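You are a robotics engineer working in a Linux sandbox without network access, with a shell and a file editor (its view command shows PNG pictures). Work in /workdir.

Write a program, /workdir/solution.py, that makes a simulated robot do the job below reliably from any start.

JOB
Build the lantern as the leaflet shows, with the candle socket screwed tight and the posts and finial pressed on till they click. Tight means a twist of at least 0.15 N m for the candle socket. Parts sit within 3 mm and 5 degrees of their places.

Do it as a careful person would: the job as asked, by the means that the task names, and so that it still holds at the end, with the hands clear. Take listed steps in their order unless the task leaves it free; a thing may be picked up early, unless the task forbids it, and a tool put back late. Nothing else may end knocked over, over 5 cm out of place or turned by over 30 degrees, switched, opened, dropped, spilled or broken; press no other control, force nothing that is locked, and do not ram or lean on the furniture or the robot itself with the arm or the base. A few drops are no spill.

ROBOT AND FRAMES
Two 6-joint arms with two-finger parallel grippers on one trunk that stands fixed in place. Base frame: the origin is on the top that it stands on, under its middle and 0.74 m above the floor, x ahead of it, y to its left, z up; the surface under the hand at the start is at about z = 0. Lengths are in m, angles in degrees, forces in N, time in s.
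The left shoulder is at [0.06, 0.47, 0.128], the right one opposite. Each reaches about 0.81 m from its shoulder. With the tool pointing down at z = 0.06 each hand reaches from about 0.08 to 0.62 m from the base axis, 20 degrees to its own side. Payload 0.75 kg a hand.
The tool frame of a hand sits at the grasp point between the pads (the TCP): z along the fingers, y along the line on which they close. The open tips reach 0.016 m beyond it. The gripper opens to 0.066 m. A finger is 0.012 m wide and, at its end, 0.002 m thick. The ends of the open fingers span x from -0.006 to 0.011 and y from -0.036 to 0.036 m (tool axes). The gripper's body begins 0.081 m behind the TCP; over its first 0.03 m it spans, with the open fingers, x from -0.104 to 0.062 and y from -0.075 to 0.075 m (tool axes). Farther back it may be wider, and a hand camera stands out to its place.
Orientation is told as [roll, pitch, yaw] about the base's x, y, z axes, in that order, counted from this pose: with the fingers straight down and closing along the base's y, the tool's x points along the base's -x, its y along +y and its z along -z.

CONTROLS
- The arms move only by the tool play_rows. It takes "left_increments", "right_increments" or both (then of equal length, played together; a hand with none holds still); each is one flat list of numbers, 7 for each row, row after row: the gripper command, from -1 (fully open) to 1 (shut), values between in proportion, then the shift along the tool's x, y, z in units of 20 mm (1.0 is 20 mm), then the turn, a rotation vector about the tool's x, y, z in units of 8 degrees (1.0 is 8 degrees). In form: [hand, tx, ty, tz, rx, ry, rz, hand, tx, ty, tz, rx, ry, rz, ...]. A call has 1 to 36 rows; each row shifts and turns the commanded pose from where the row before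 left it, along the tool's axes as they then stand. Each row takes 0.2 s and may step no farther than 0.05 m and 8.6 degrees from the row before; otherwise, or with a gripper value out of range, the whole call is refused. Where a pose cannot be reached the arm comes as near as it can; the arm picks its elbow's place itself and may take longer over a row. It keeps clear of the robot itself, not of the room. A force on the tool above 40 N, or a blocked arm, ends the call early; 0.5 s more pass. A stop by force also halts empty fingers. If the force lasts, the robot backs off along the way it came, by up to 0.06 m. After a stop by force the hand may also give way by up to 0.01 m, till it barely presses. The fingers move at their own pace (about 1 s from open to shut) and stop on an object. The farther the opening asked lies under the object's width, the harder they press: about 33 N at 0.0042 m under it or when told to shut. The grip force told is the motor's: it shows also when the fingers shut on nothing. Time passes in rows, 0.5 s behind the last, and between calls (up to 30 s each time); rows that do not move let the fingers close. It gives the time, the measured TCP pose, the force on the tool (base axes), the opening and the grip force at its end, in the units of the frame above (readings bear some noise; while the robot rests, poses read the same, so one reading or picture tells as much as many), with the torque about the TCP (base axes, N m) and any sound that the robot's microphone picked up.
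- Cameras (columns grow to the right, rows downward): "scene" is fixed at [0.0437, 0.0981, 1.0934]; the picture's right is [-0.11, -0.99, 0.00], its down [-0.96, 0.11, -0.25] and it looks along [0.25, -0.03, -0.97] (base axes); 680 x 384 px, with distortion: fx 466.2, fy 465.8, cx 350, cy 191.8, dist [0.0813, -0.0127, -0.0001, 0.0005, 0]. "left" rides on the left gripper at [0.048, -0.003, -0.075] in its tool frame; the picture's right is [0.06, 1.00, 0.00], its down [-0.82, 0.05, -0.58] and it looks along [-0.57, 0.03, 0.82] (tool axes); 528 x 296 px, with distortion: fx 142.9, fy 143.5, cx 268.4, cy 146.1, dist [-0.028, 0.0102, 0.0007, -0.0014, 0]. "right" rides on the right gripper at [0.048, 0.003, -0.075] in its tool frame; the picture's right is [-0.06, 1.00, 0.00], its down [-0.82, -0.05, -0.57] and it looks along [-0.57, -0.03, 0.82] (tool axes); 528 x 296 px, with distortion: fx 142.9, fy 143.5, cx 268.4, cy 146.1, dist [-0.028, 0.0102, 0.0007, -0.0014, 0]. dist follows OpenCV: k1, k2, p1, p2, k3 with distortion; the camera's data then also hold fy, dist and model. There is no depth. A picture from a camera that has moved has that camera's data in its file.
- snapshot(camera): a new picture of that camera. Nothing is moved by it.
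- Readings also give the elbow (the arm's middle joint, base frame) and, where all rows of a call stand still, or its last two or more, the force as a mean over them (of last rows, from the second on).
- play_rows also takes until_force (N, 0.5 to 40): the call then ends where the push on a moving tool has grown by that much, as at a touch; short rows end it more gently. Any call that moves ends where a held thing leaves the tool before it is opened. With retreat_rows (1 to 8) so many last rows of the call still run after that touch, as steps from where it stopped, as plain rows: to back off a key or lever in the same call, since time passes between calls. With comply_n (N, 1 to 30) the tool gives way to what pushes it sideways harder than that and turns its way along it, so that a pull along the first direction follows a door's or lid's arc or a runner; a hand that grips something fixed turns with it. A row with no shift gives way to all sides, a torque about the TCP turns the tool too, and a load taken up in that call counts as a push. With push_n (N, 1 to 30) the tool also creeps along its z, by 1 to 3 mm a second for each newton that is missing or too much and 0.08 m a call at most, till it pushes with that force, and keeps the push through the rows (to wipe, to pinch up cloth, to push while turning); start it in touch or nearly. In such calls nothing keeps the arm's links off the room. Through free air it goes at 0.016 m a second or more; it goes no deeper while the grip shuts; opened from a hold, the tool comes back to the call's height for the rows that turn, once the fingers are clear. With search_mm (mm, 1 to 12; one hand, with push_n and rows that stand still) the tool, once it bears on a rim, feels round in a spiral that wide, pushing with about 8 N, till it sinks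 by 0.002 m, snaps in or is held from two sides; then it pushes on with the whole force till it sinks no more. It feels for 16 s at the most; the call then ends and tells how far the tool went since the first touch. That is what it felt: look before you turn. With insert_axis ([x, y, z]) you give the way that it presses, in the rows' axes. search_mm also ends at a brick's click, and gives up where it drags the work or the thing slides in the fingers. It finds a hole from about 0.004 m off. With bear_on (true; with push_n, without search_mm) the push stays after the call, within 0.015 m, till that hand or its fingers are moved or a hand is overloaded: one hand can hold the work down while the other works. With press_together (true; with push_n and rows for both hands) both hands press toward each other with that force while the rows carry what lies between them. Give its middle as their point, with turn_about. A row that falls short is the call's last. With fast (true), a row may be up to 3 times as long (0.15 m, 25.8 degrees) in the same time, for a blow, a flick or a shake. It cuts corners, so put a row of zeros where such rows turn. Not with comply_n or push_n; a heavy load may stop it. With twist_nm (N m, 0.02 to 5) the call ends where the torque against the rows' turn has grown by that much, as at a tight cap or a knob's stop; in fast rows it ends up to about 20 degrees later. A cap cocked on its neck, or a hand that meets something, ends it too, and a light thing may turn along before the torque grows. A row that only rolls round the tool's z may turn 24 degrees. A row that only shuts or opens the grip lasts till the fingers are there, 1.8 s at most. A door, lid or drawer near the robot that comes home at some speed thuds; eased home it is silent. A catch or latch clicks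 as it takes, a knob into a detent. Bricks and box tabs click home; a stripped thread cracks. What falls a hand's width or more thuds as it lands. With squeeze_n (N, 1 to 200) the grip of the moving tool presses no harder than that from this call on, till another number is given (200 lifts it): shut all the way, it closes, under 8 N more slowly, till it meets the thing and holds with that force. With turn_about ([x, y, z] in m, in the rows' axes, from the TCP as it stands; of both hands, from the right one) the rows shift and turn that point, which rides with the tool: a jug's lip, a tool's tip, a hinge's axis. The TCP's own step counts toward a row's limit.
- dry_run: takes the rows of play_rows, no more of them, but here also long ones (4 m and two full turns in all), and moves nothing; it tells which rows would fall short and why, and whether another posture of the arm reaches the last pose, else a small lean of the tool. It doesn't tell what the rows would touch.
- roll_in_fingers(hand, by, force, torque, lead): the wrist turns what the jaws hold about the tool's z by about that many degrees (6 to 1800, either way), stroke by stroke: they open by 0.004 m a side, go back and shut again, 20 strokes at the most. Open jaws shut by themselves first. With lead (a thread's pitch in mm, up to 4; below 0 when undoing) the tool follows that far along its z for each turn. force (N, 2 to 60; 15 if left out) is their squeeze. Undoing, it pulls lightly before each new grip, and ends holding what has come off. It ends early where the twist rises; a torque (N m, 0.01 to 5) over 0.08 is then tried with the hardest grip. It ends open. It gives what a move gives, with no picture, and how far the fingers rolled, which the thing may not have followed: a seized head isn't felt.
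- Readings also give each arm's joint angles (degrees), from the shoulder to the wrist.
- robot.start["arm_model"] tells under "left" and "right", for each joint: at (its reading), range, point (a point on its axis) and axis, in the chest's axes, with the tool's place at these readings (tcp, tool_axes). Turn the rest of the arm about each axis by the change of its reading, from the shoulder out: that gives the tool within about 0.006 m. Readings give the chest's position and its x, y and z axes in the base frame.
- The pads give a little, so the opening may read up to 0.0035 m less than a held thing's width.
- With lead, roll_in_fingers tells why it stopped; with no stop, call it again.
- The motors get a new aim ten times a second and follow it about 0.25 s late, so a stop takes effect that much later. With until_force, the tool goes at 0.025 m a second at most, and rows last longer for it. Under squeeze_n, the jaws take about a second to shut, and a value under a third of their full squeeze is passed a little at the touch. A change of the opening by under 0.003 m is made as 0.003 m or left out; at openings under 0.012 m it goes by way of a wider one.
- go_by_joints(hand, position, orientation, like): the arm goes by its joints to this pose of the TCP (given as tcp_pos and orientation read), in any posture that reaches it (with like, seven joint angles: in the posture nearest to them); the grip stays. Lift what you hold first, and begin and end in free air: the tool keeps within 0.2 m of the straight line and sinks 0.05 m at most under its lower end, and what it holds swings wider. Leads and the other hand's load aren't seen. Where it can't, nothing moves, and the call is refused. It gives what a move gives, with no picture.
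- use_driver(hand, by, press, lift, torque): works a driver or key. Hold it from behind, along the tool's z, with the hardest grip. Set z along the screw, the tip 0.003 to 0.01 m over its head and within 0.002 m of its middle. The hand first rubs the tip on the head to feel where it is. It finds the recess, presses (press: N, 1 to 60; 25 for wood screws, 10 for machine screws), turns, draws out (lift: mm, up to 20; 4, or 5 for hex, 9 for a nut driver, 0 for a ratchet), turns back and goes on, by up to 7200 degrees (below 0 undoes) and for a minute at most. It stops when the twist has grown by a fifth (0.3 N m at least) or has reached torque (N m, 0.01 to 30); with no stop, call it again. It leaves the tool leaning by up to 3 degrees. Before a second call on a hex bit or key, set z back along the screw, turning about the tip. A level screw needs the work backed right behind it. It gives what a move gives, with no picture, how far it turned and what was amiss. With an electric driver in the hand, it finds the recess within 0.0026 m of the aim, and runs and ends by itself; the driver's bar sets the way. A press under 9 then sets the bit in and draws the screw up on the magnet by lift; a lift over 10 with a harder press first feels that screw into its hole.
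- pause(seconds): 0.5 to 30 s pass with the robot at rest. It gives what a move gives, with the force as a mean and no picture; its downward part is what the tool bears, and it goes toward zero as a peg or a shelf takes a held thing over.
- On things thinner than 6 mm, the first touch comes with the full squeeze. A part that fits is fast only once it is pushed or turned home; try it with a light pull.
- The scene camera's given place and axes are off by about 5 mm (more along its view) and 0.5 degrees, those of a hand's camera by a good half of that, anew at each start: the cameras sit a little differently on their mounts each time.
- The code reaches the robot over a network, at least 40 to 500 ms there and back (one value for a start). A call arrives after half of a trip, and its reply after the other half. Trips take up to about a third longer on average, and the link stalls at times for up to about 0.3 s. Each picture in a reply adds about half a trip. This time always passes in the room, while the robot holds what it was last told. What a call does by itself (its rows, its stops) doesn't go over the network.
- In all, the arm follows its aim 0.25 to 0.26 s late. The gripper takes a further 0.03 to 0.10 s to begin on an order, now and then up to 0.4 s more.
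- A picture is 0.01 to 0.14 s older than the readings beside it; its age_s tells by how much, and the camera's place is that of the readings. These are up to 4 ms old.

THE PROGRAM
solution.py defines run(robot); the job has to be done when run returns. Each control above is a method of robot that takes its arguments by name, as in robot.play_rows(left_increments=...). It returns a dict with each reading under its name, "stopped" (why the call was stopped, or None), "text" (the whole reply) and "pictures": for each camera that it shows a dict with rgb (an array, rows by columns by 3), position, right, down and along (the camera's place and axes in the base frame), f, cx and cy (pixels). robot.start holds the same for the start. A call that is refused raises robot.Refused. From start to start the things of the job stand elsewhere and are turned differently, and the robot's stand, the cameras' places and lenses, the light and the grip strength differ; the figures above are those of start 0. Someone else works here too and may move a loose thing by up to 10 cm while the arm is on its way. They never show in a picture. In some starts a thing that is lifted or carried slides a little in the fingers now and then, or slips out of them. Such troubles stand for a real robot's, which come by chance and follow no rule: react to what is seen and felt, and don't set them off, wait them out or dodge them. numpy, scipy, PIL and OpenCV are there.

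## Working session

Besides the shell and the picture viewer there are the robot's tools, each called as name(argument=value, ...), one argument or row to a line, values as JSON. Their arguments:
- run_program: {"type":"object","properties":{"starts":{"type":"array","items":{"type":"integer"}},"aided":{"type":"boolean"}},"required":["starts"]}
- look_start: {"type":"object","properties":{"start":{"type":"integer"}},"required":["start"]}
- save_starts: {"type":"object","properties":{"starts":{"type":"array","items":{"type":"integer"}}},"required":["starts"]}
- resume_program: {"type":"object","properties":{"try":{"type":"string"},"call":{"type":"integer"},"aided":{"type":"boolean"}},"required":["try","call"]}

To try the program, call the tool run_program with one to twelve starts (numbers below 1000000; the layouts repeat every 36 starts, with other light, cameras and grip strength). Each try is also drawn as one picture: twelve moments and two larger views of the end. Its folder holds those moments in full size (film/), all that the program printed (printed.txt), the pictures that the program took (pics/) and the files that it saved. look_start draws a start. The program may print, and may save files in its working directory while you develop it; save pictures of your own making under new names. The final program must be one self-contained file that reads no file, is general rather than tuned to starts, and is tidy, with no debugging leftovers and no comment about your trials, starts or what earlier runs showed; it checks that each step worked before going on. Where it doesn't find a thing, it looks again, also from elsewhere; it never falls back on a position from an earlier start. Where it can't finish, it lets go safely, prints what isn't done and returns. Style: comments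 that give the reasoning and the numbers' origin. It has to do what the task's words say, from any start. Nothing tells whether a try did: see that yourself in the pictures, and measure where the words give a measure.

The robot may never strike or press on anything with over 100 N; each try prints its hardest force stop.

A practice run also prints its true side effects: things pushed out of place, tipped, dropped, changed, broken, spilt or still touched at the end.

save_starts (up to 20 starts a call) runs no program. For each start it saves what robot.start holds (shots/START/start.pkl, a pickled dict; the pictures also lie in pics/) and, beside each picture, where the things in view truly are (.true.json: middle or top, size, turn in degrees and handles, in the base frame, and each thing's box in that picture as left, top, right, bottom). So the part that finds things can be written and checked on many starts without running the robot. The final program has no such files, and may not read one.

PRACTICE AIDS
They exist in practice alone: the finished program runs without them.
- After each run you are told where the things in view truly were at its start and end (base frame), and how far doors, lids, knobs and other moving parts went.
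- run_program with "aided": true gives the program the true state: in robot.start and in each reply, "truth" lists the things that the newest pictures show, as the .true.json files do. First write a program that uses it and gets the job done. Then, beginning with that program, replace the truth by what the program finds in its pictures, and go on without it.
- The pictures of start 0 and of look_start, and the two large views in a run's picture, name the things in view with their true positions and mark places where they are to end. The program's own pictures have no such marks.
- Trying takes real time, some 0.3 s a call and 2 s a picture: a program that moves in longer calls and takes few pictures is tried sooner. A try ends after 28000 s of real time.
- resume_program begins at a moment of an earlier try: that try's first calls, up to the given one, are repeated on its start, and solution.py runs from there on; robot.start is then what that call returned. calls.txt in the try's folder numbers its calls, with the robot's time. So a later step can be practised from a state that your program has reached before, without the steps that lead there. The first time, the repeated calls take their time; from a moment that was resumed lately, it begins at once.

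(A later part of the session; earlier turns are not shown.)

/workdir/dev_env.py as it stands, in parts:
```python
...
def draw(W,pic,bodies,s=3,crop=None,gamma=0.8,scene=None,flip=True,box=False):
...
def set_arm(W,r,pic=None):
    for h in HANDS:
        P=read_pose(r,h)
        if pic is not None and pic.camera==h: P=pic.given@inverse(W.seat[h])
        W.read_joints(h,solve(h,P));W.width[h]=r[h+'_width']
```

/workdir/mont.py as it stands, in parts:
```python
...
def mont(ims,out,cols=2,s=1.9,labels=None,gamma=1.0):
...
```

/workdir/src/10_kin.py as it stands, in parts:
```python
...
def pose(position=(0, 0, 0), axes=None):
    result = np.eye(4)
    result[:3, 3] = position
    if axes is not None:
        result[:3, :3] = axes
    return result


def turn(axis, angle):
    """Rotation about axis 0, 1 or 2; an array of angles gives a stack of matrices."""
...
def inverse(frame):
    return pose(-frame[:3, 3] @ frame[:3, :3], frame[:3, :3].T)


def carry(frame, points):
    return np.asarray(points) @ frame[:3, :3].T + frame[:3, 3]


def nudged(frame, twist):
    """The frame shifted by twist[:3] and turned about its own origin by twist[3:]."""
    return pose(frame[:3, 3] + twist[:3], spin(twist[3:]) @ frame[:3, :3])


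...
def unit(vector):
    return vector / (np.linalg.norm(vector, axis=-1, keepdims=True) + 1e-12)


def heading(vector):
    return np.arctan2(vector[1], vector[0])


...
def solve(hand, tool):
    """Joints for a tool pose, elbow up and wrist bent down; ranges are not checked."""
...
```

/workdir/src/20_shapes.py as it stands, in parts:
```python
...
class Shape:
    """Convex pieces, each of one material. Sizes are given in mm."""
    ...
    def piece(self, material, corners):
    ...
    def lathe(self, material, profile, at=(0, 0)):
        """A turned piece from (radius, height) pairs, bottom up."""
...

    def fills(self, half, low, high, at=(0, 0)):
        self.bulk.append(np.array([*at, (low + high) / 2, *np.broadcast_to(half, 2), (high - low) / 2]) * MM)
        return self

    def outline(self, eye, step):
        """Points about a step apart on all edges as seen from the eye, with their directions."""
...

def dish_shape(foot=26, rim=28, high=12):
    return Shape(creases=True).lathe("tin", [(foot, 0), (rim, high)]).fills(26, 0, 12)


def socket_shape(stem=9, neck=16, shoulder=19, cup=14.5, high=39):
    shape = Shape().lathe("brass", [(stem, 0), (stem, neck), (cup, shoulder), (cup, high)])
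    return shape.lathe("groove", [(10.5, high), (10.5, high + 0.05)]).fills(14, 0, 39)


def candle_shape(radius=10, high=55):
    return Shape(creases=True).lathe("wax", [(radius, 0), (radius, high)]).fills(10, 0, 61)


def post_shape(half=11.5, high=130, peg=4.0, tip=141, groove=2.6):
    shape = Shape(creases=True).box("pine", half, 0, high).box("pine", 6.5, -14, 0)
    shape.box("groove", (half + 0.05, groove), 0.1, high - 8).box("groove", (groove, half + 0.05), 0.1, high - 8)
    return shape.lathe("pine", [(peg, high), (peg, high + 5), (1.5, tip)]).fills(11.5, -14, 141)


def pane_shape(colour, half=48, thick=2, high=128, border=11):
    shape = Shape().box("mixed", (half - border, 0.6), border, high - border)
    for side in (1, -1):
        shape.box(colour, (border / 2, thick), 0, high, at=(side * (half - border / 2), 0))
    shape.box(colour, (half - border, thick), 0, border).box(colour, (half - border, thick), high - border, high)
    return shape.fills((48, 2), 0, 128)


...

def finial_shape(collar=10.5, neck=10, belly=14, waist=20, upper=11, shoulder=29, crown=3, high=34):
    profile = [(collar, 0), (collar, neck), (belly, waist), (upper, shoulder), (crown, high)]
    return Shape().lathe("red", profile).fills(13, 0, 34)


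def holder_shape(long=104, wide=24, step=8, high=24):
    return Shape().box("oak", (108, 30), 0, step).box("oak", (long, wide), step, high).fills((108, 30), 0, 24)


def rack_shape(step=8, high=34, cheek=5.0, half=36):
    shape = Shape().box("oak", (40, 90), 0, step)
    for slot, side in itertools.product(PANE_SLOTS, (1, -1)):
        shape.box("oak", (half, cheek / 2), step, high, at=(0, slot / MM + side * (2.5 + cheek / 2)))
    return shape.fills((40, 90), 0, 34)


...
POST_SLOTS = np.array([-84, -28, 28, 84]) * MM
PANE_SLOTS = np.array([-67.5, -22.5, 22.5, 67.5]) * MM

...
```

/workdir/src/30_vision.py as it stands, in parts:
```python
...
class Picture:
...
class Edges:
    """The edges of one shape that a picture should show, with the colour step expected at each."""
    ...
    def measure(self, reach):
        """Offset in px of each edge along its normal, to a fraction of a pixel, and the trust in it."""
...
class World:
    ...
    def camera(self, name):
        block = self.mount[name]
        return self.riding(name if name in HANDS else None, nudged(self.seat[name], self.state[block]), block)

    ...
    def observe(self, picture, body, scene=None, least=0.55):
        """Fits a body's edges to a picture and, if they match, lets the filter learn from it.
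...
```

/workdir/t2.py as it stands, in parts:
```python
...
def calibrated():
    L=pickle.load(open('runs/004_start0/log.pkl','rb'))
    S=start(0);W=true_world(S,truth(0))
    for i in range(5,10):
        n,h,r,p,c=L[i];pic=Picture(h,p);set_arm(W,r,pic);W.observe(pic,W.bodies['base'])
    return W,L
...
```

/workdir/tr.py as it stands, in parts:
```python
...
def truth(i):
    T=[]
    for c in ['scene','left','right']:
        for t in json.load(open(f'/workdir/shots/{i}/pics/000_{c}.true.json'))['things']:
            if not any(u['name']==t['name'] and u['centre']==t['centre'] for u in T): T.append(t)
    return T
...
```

View /workdir/v/a.png

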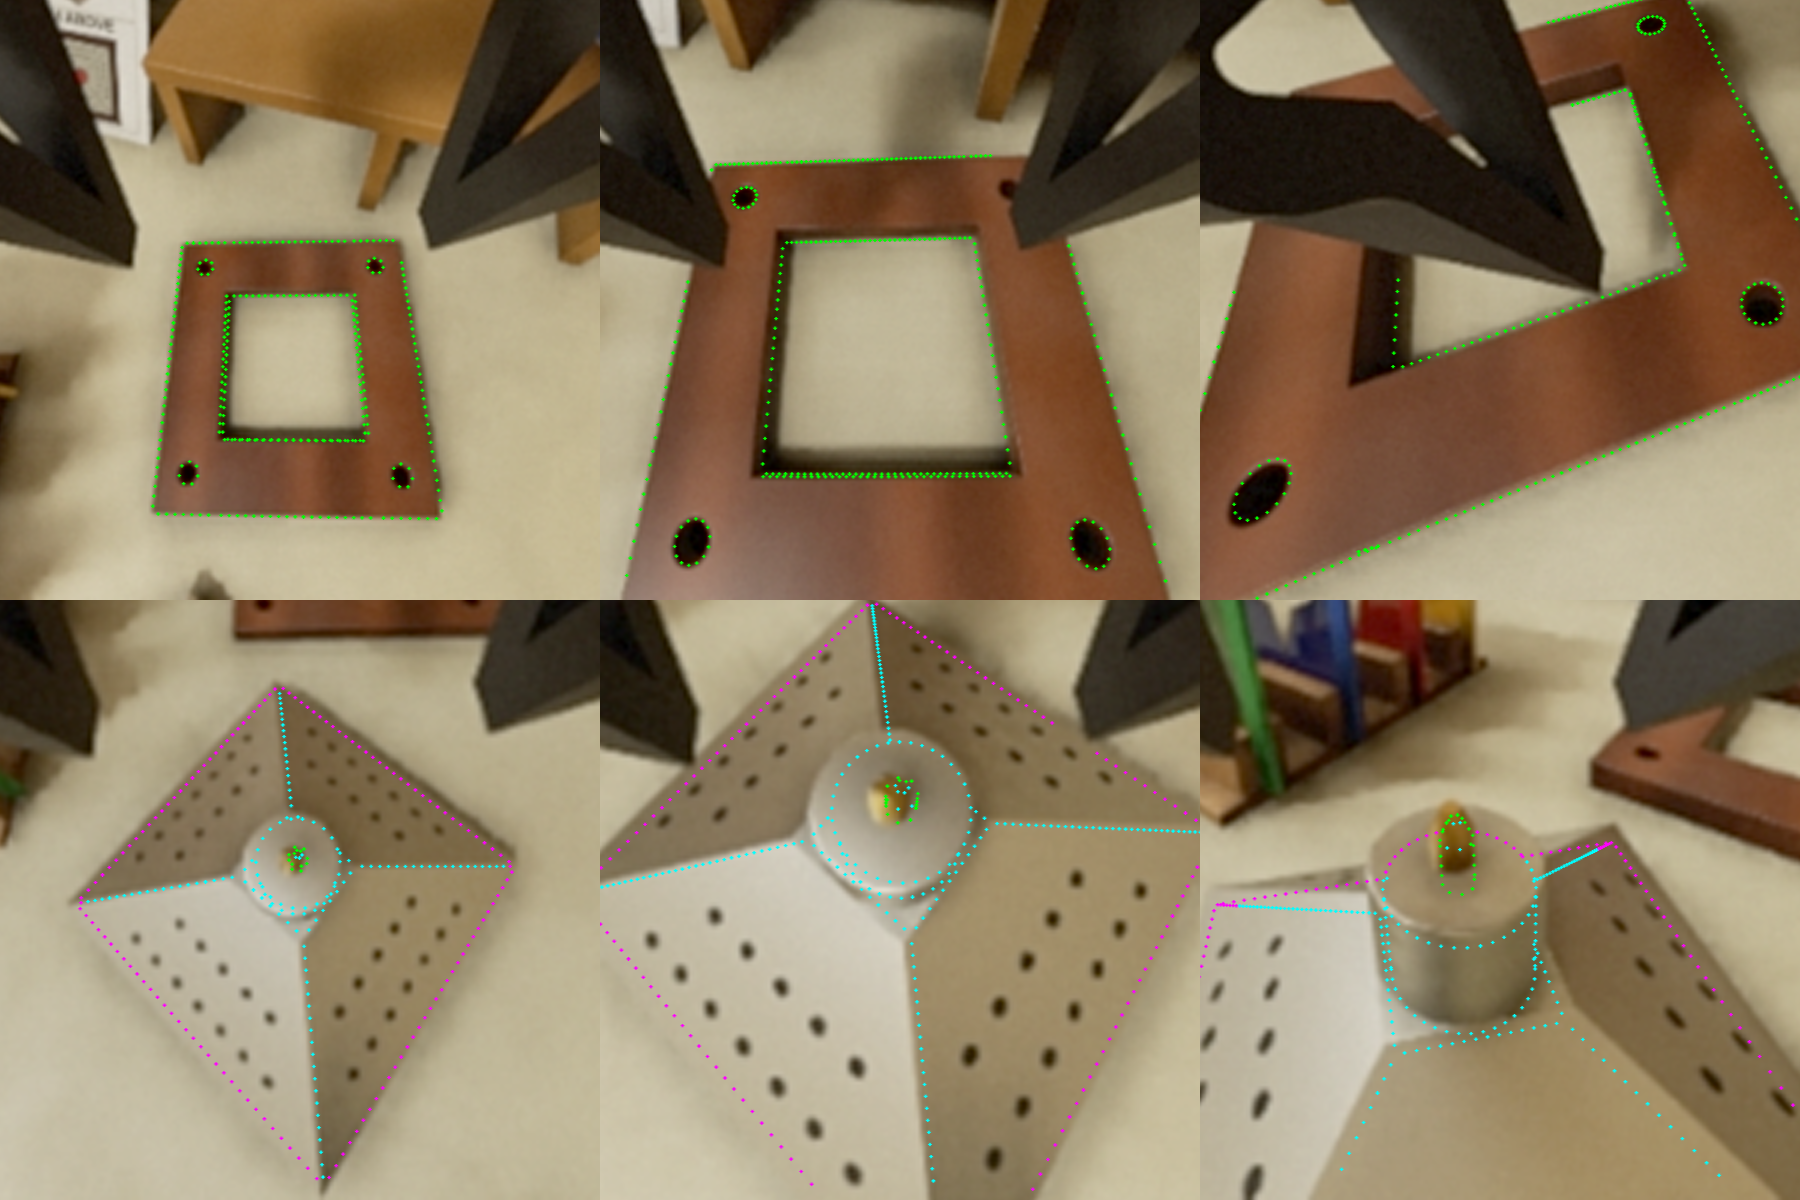

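```bash
cd /workdir; cat > fitdims.py <<'EOF'
from t2 import *
from scipy.spatial import cKDTree
def views_of(W,L,idx,anchors):
    """camera poses from the filter, anchored on the given bodies"""
    V=[]
    for i in idx:
        n,h,r,p,c=L[i];pic=Picture(h,p);set_arm(W,r,pic)
        for k in anchors: W.observe(pic,W.bodies[k])
        V.append((pic,W.camera(h)[0],W.scene()))
    return V
def fit(V,body,frame,make,par,sig,psig=(1,1,.3,.1,.1,1),reaches=(4,3,2,2,1.5,1.5),vs=(0.7,0.2)):
    names=list(par);p0=np.array([par[k] for k in names],float);p=p0.copy();tw=np.zeros(6);vt=np.zeros((len(V),6))
    sg=np.r_[[sig.get(k,sig['*']) for k in names],np.array(psig)*([MM]*3+[DEG]*3),np.tile([vs[0]*MM]*3+[vs[1]*DEG]*3,len(V))]
    for reach in reaches:
        A=[];b=[];w=[]
        sh=make(**dict(zip(names,p)))
        shs=[make(**dict(zip(names,p+0.05*np.eye(len(p))[k]))) for k in range(len(p))]
        for j,(pic,cam,scene) in enumerate(V):
            F=nudged(frame,tw+vt[j]);sc=[(s,f) for s,f in scene if s is not body.shape]+[(sh,F)]
            e=Edges(pic,cam,sh,F,sc)
            if len(e)<5: continue
            off,tr=e.measure(reach);J=np.einsum('ni,nij->nj',e.normal,e.motion)
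            D=np.zeros((len(e),len(p)));eye=carry(inverse(F),cam[:3,3])
            for k,s2 in enumerate(shs):
                pts,dr=s2.outline(eye,0.2*MM) if 0 else dense(s2,eye)
                d,ii=cKDTree(np.c_[pts,dr*0.01]).query(np.c_[e.local,e.along*0.01])
                dd=pts[ii]-e.local;dd-=e.along*(dd*e.along).sum(1)[:,None]
                if k==0: pts0,dr0=dense(sh,eye);i0=cKDTree(np.c_[pts0,dr0*0.01]).query(np.c_[e.local,e.along*0.01])[1]
                dd=(pts[i0]-pts0[i0]) if len(pts)==len(pts0) else dd*0
                D[:,k]=((dd@F[:3,:3].T)*J[:,:3]).sum(1)/0.05
            row=np.zeros((len(e),len(sg)));row[:,:len(p)]=D;row[:,len(p):len(p)+6]=J;row[:,len(p)+6+6*j:len(p)+12+6*j]=J
            A.append(row);b.append(off);w.append(tr/0.3**2/3)
        A=np.vstack(A);b=np.concatenate(b);w=np.concatenate(w);cur=np.r_[p-p0,tw,vt.ravel()];x=np.zeros(len(sg))
        for _ in range(5):
            ww=w/(1+((b-A@x)/(0.3*reach))**2);H=A.T@(ww[:,None]*A)+np.diag(sg**-2.);x=np.linalg.solve(H,A.T@(ww*b)-cur/sg**2)
        p+=x[:len(p)];tw+=x[len(p):len(p)+6];vt+=x[len(p)+6:].reshape(-1,6)
    sd=np.sqrt(np.diag(np.linalg.inv(H)));res=b-A@x
    print(' '.join('%s=%.2f(%.2f)'%(k,v,s) for k,v,s in zip(names,p,sd)),'| tw',tw[:3]/MM,tw[3:]/DEG,'rms %.2f inl %.2f'%(np.sqrt(np.mean(res[np.abs(res)<.8]**2)),np.mean(np.abs(res)<.8)))
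    return make(**dict(zip(names,p))),[nudged(frame,tw+v) for v in vt]
def dense(sh,eye):
    L=list(sh.lines);P=[];Dr=[]
    for x,y,r0,z0,r1,z1 in sh.cones:
        off=eye[:2]-(x,y);c=np.clip((r0+(r1-r0)*(eye[2]-z0)/(z1-z0))/(np.hypot(*off)+1e-9),-1,1)
        for a in heading(off)+np.arccos(c)*np.array([1,-1]): L.append([np.array([x+r*np.cos(a),y+r*np.sin(a),z]) for r,z in((r0,z0),(r1,z1))])
    t=np.linspace(0,1,100)[:,None]
    for a,b in L: P.append(a+t*(b-a));Dr.append(np.tile(unit(b-a),(100,1)))
    a=np.arange(200)*np.pi/100
    for x,y,r,z in sh.rings: P.append(np.c_[x+r*np.cos(a),y+r*np.sin(a),np.full(200,z)]);Dr.append(np.c_[-np.sin(a),np.cos(a),0*a])
    return np.vstack(P),np.vstack(Dr)
def overlay(V,body,sh,Fs,size=450,pad=1.15,gamma=0.7):
    ims=[]
    for (pic,cam,scene),F in zip(V,Fs):
        e=Edges(pic,cam,sh,F,[(s,f) for s,f in scene if s is not body.shape]+[(sh,F)])
        if len(e)<3: continue
        lo,hi=e.pixel.min(0),e.pixel.max(0);box=int(min(max(hi-lo)*pad+6,290));x0,y0=np.clip((lo+hi)/2-box/2,0,pic.size-box).astype(int);s=size/box
        im=cv2.resize((255*(pic.rgb[y0:y0+box,x0:x0+box]/255.)**gamma).astype(np.uint8),(size,size),interpolation=cv2.INTER_CUBIC)
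        for u,sg,cr in zip(e.pixel,e.signed,e.crease):
            cv2.circle(im,tuple(np.round(((u-(x0,y0)+0.5)*s-0.5)*8).astype(int)),9,(0,255,0) if sg else (0,255,255) if cr else (255,0,255),-1,cv2.LINE_AA,3)
        ims.append(im[::-1,::-1])
    return ims
EOF
python3 - <<'EOF'
import re
s=open('/workdir/src/20_shapes.py').read()
s=s.replace('''def dish_shape(foot=26, rim=28, high=12):
    return Shape(creases=True).lathe("tin", [(foot, 0), (rim, high)]).fills(26, 0, 12)
''','''def dish_shape(foot=23, rim=27.5, high=12, wall=1.3, floor=1.5, inner=22.5, hole=4):
    shape = Shape(creases=True).lathe("tin", [(inner, floor - 0.4), (inner, floor)])
    shape.bowl("tin wall", [(inner, floor), (rim - wall, high), (rim, high), (foot, 0)])
    return shape.lathe("table", [(hole, floor), (hole, floor + 0.05)]).fills(26, 0, 12)
''')
s=s.replace('''    def fills(self''','''    def bowl(self, material, section):
        """A hollow turned wall from its section: inner foot, inner rim, outer rim, outer foot."""
        for start in np.arange(16) * np.pi / 8:
            self.piece(material, [(1.01 * r * np.cos(a), 1.01 * r * np.sin(a), z)
                                  for r, z in section for a in (start, start + np.pi / 8)])
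        self.rings += [np.array([0, 0, r, z]) * MM for r, z in section[2:]]
        self.cones.append(np.array([0, 0, *section[3], *section[2]]) * MM)
        return self

    def fills(self''')
s=s.replace('''    "wax":''','''    "tin wall": ((-0.65, 0.08, 0.10), (0.40, 0.05, 0.12)),
    "wax":''')
open('/workdir/src/20_shapes.py','w').write(s)
EOF
cat > t4.py <<'EOF'
from fitdims import *
W,L=calibrated()
ims=[]
P=['post0','post1','post2','post3']
V=views_of(W,L,range(10,13),['base']+P);b=W.bodies['dish']
ims+=overlay(V,b,*fit(V,b,W.pose(b),dish_shape,dict(foot=23,rim=27.5,inner=22,floor=1.5,hole=4),{'*':1.5,'floor':.5},reaches=(2,2,1.5,1.5)))
V=views_of(W,L,range(13,18),['base'])
for k in P:
    b=W.bodies[k];r=fit(V,b,W.pose(b),post_shape,dict(half=11.5,high=130,peg=4,tip=141,groove=2.6),{'*':1.5},psig=(1,1,.1,1,1,2),reaches=(2,2,1.5,1.5))
b=W.bodies['holder'];fit(V,b,W.pose(b),holder_shape,dict(long=104,wide=24,step=8,high=24),{'*':3})
V=views_of(W,L,range(18,21),['base']+P);b=W.bodies['finial']
def fin(collar,neck,belly,waist,upper,shoulder,crown,high,**k): return Shape().lathe("red",[(collar,0),(collar,neck),(belly,waist),(upper,shoulder),(crown,high)])
ims+=overlay(V,b,*fit(V,b,W.pose(b),fin,dict(collar=11,neck=11,belly=14,waist=19,upper=10,shoulder=29,crown=2,high=34),{'*':2,'high':.2},psig=(1,1,.5,1,1,2)))
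V=views_of(W,L,range(21,25),['base']+P);b=W.bodies['socket']
ims+=overlay(V,b,*fit(V,b,W.pose(b),socket_shape,dict(stem=9,neck=16,shoulder=19,cup=14.5,high=39),{'*':2,'high':.2},psig=(1,1,.5,1,1,2)))
V=views_of(W,L,range(25,27),['base']+P);b=W.bodies['candle']
ims+=overlay(V,b,*fit(V,b,W.pose(b),candle_shape,dict(radius=10,high=55),{'*':2},reaches=(2,1.5,1.5)))
mont(ims,'v/a.png',cols=4,s=1)
EOF
python3 t4.py
```

```text
foot=23.50(0.10) rim=27.02(0.11) inner=23.43(0.10) floor=0.79(0.15) hole=3.51(0.15) | tw [-0.6368 -0.8997  0.0669] [-0.1034 -0.0033 -0.0039] rms 0.31 inl 0.79
half=11.62(0.05) high=130.12(0.48) peg=4.41(0.07) tip=141.38(0.51) groove=2.46(0.04) | tw [-0.6844  0.4484  0.0073] [ 0.0174 -0.0013 -0.0643] rms 0.20 inl 0.92
half=11.63(0.07) high=129.96(0.57) peg=4.27(0.08) tip=141.25(0.59) groove=2.49(0.05) | tw [-0.7738  0.734   0.0026] [-0.0396  0.1676 -0.9034] rms 0.26 inl 0.86
half=11.52(0.05) high=130.26(0.52) peg=4.32(0.08) tip=141.42(0.52) groove=2.48(0.04) | tw [-0.6584  0.1856  0.0049] [ 0.0299  0.3556 -0.2292] rms 0.26 inl 0.92
half=11.52(0.04) high=130.36(0.44) peg=4.37(0.09) tip=142.07(0.46) groove=2.47(0.03) | tw [-0.2346  0.2299  0.0029] [-0.0371  0.1193 -0.4172] rms 0.22 inl 0.95
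long=108.14(0.42) wide=24.29(0.22) step=5.37(0.80) high=24.05(0.89) | tw [-0.683   0.6015 -0.0171] [ 0.0019 -0.0054 -0.1035] rms 0.27 inl 0.97
collar=10.70(0.11) neck=12.02(0.51) belly=13.81(0.19) waist=19.38(0.31) upper=10.70(0.26) shoulder=29.10(0.24) crown=2.02(0.41) high=33.98(0.16) | tw [-1.2445  0.3919 -0.0211] [0.5831 0.3482 0.0868] rms 0.23 inl 0.96
stem=8.67(0.09) neck=16.65(0.35) shoulder=18.89(0.17) cup=14.04(0.09) high=38.61(0.14) | tw [-2.7652 -0.0239 -0.5606] [-1.1326 -0.7577  9.0238] rms 0.31 inl 0.90
radius=10.15(0.10) high=55.80(0.96) | tw [ 0.1342 -0.302   0.0232] [0.002  0.0132 0.    ] rms 0.20 inl 0.98
```

View /workdir/v/a.png

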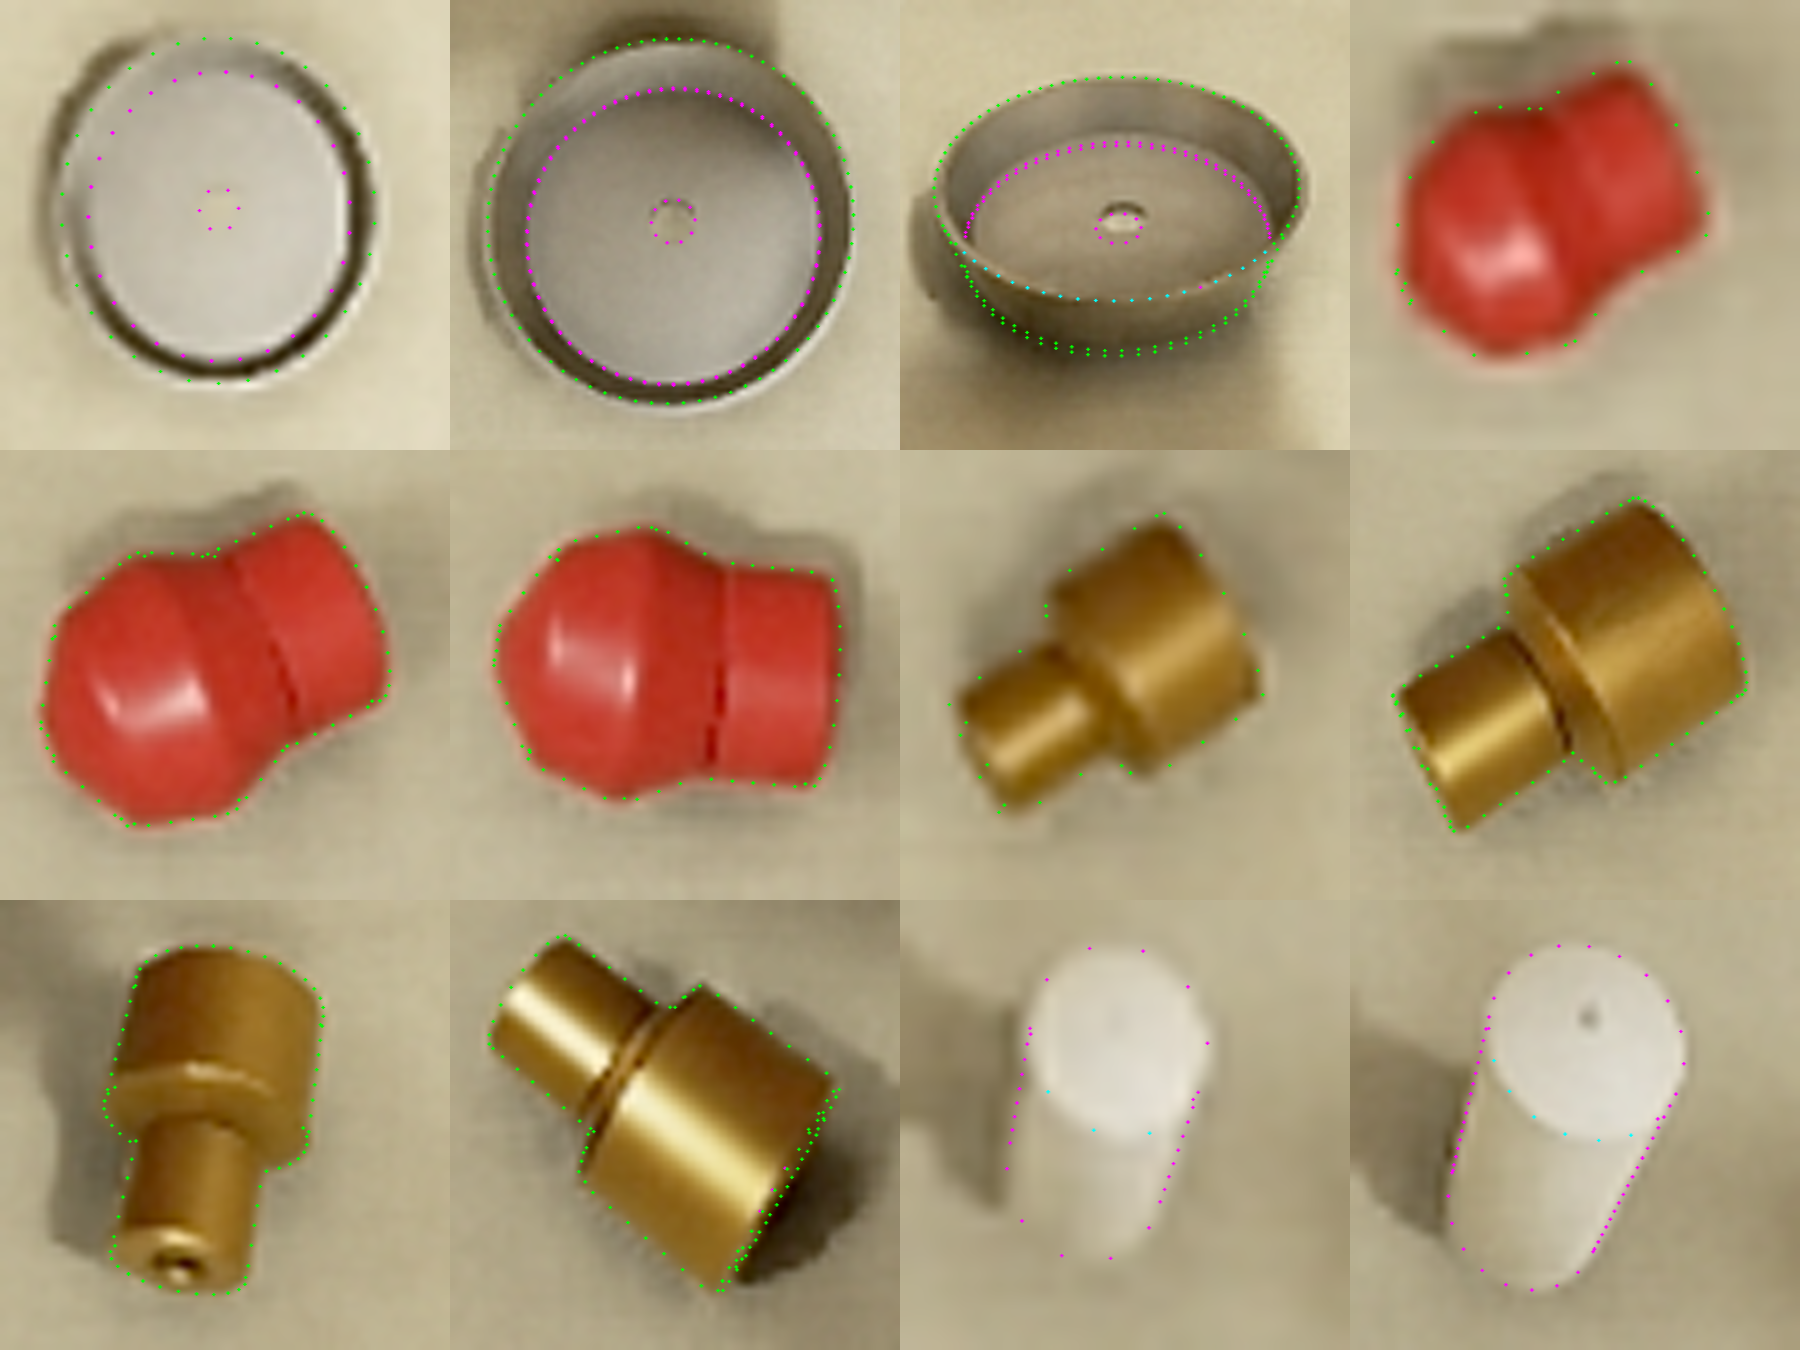

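```bash
cd /workdir; cat > t3.py <<'EOF'
from t2 import *
W,L=calibrated()
ims=[]
for i,crop in ((28,(190,120,330,260)),(29,(280,110,420,250))):
    n,h,r,p,c=L[i];pic=Picture(h,p);set_arm(W,r,pic)
    ims.append(cv2.resize(draw(W,pic,[],s=4,crop=crop,gamma=0.5),(600,600)))
for i in range(33,37):
    n,h,r,p,c=L[i];pic=Picture(h,p);set_arm(W,r,pic)
    print(h,[W.observe(pic,W.bodies[k]) for k in('base','frame')])
    im=draw(W,pic,[],s=3,crop=(164,80,364,280),gamma=0.7)
    ims.append(im)
mont(ims,'v/a.png',cols=3,s=1)
for i in range(36):
  for t in truth(i):
    if t['name']=='pane holder' and i<6: print(t,[(u['name'],u['centre'],u['yaw']) for u in truth(i) if u['name'] in('red pane','green pane')])
EOF
python3 t3.py
```

```text
right [np.float64(0.923728813559322), None]
right [np.float64(0.8970588235294118), None]
right [np.float64(0.90625), np.float64(1.0)]
right [np.float64(1.0), None]
{'name': 'pane holder', 'centre': [0.307, -0.175, 0.017], 'size': [0.08, 0.18, 0.034], 'yaw': -123.0, 'tilt': 0, 'foot_top_z': [0.0, 0.034], 'box': [386, 178, 448, 216]} [('red pane', [0.327, -0.188, 0.072], -123.0), ('green pane', [0.249, -0.138, 0.072], -123.0)]
{'name': 'pane holder', 'centre': [0.309, -0.113, 0.017], 'size': [0.08, 0.18, 0.034], 'yaw': -92.0, 'tilt': 0, 'foot_top_z': [0.0, 0.034], 'box': [328, 160, 381, 190]} [('red pane', [0.333, -0.114, 0.072], -92.0), ('green pane', [0.24, -0.11, 0.072], -92.0)]
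```

View /workdir/v/a.png

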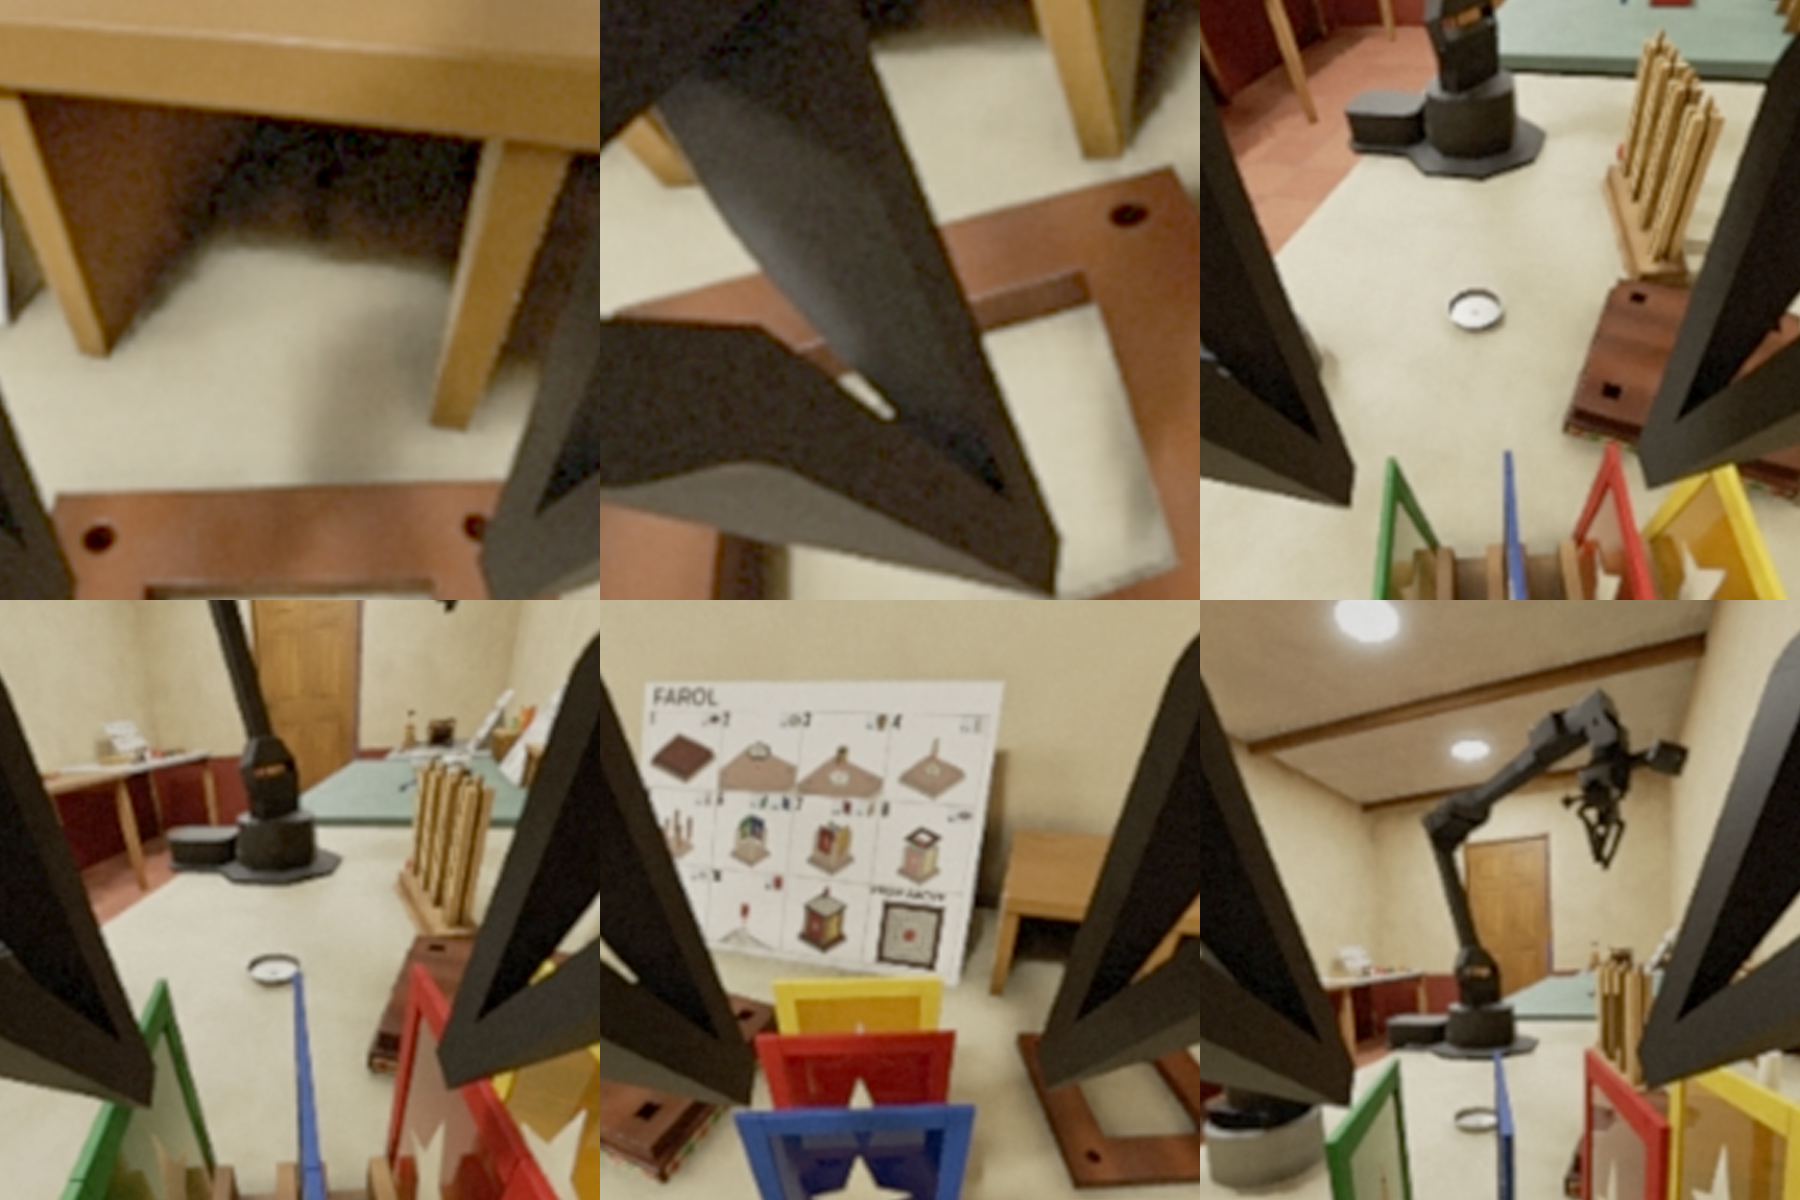

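```bash
cd /workdir; python3 - <<'EOF'
s=open('/workdir/src/20_shapes.py').read()
s=s.replace('foot=23, rim=27.5, high=12, wall=1.3, floor=1.5, inner=22.5, hole=4','foot=24, rim=27.5, high=12, wall=1.3, floor=2, inner=23.4, hole=3.6')
s=s.replace('stem=9, neck=16, shoulder=19, cup=14.5, high=39','stem=8.8, neck=16.7, shoulder=19, cup=14.2, high=38.8')
s=s.replace('radius=10, high=55','radius=10, high=55.5')
s=s.replace('peg=4.0, tip=141, groove=2.6','peg=4.3, tip=141, groove=2.5')
s=s.replace('collar=10.5, neck=10, belly=14, waist=20, upper=11, shoulder=29, crown=3, high=34','collar=10.8, neck=12, belly=13.9, waist=19.4, upper=10.7, shoulder=29.1, crown=2, high=34')
s=s.replace('long=104, wide=24, step=8, high=24','long=108, wide=24.3, step=6, high=24')
s=s.replace('PANE_SLOTS = np.array([-67.5, -22.5, 22.5, 67.5]) * MM','PANE_SLOTS = np.array([-69, -23, 23, 69]) * MM')
open('/workdir/src/20_shapes.py','w').write(s)
EOF
cat > t4.py <<'EOF'
from fitdims import *
W,L=calibrated()
C=['green','blue','red','yellow']
R=turn(2,-72*DEG);c=np.mean([W.pose(W.bodies[k])[:3,3] for k in C],0);c[2]=0
W.put(W.add('rack',rack_shape()),pose(c,R),[1*MM,1*MM,.1*MM,.001,.001,.01])
ims=[]
V=views_of(W,L,range(33,37),['base','frame'])
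V=views_of(W,L,range(27,30),['base','frame']);b=W.bodies['frame']
fit(V,b,W.pose(b),frame_shape,dict(outer=72,inner=40,high=13,hole=5),{'*':1,'outer':.1},reaches=(2,2,1.5,1.5))
V=views_of(W,L,range(30,33),['base','frame']);b=W.bodies['roof']
ims+=overlay(V,b,*fit(V,b,W.pose(b),roof_shape,dict(eaves=66,low=10,ridge=16,high=48,chimney=15,cap=68,pin=3),{'*':3,'eaves':.1}),size=600)
V=views_of(W,L,range(33,37),['base','frame'])
for k in C:
    b=W.bodies[k];r=fit(V,b,W.pose(b),lambda **q:pane_shape(k,**q),dict(half=48,thick=2,high=128,border=11),{'*':1.5},psig=(1,1,.1,1,1,1),reaches=(3,2,2,1.5,1.5))
    if k=='red': ims+=overlay(V,b,*r,size=600)[1:3]
b=W.bodies['rack'];ims+=overlay(V,b,*fit(V,b,W.pose(b),rack_shape,dict(step=8,high=34,cheek=5,half=36),{'*':3}),size=600)[:1]
mont(ims,'v/a.png',cols=3,s=1)
EOF
python3 t4.py
```

```text
outer=71.77(0.06) inner=40.34(0.06) high=12.46(0.21) hole=5.07(0.05) | tw [-0.1093  0.0949  0.2665] [-0.0027 -0.046   0.0193] rms 0.29 inl 0.83
eaves=66.07(0.09) low=12.30(0.31) ridge=16.07(0.06) high=47.90(0.24) chimney=15.89(0.06) cap=67.38(0.21) pin=3.76(0.09) | tw [-2.4872  0.1413  0.2796] [-0.1556  0.0014 -0.1992] rms 0.24 inl 0.92
half=50.39(0.19) thick=0.00(0.03) high=126.97(0.40) border=12.78(0.26) | tw [-0.5858  2.0496  0.0216] [ 0.3638 -1.1803 -0.6556] rms 0.22 inl 0.94
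half=47.36(0.29) thick=2.15(0.04) high=128.47(0.81) border=10.65(0.77) | tw [-2.7455  1.1701  0.0032] [-0.6548  0.5319 -1.0655] rms 0.32 inl 0.95
half=47.39(0.32) thick=2.48(0.23) high=127.25(0.69) border=11.98(0.65) | tw [-2.188   0.0682 -0.004 ] [-0.5917  0.7451 -0.5173] rms 0.25 inl 0.75
half=48.58(0.22) thick=0.00(0.05) high=128.20(0.58) border=10.83(0.19) | tw [-2.3197  1.2461 -0.0038] [-0.2836  0.8436  0.4396] rms 0.31 inl 0.84
step=9.97(0.61) high=37.10(0.50) cheek=4.13(0.26) half=36.52(0.28) | tw [-0.4052 -0.1157 -0.0249] [-0.009  -0.0195 -0.7966] rms 0.37 inl 0.69
```

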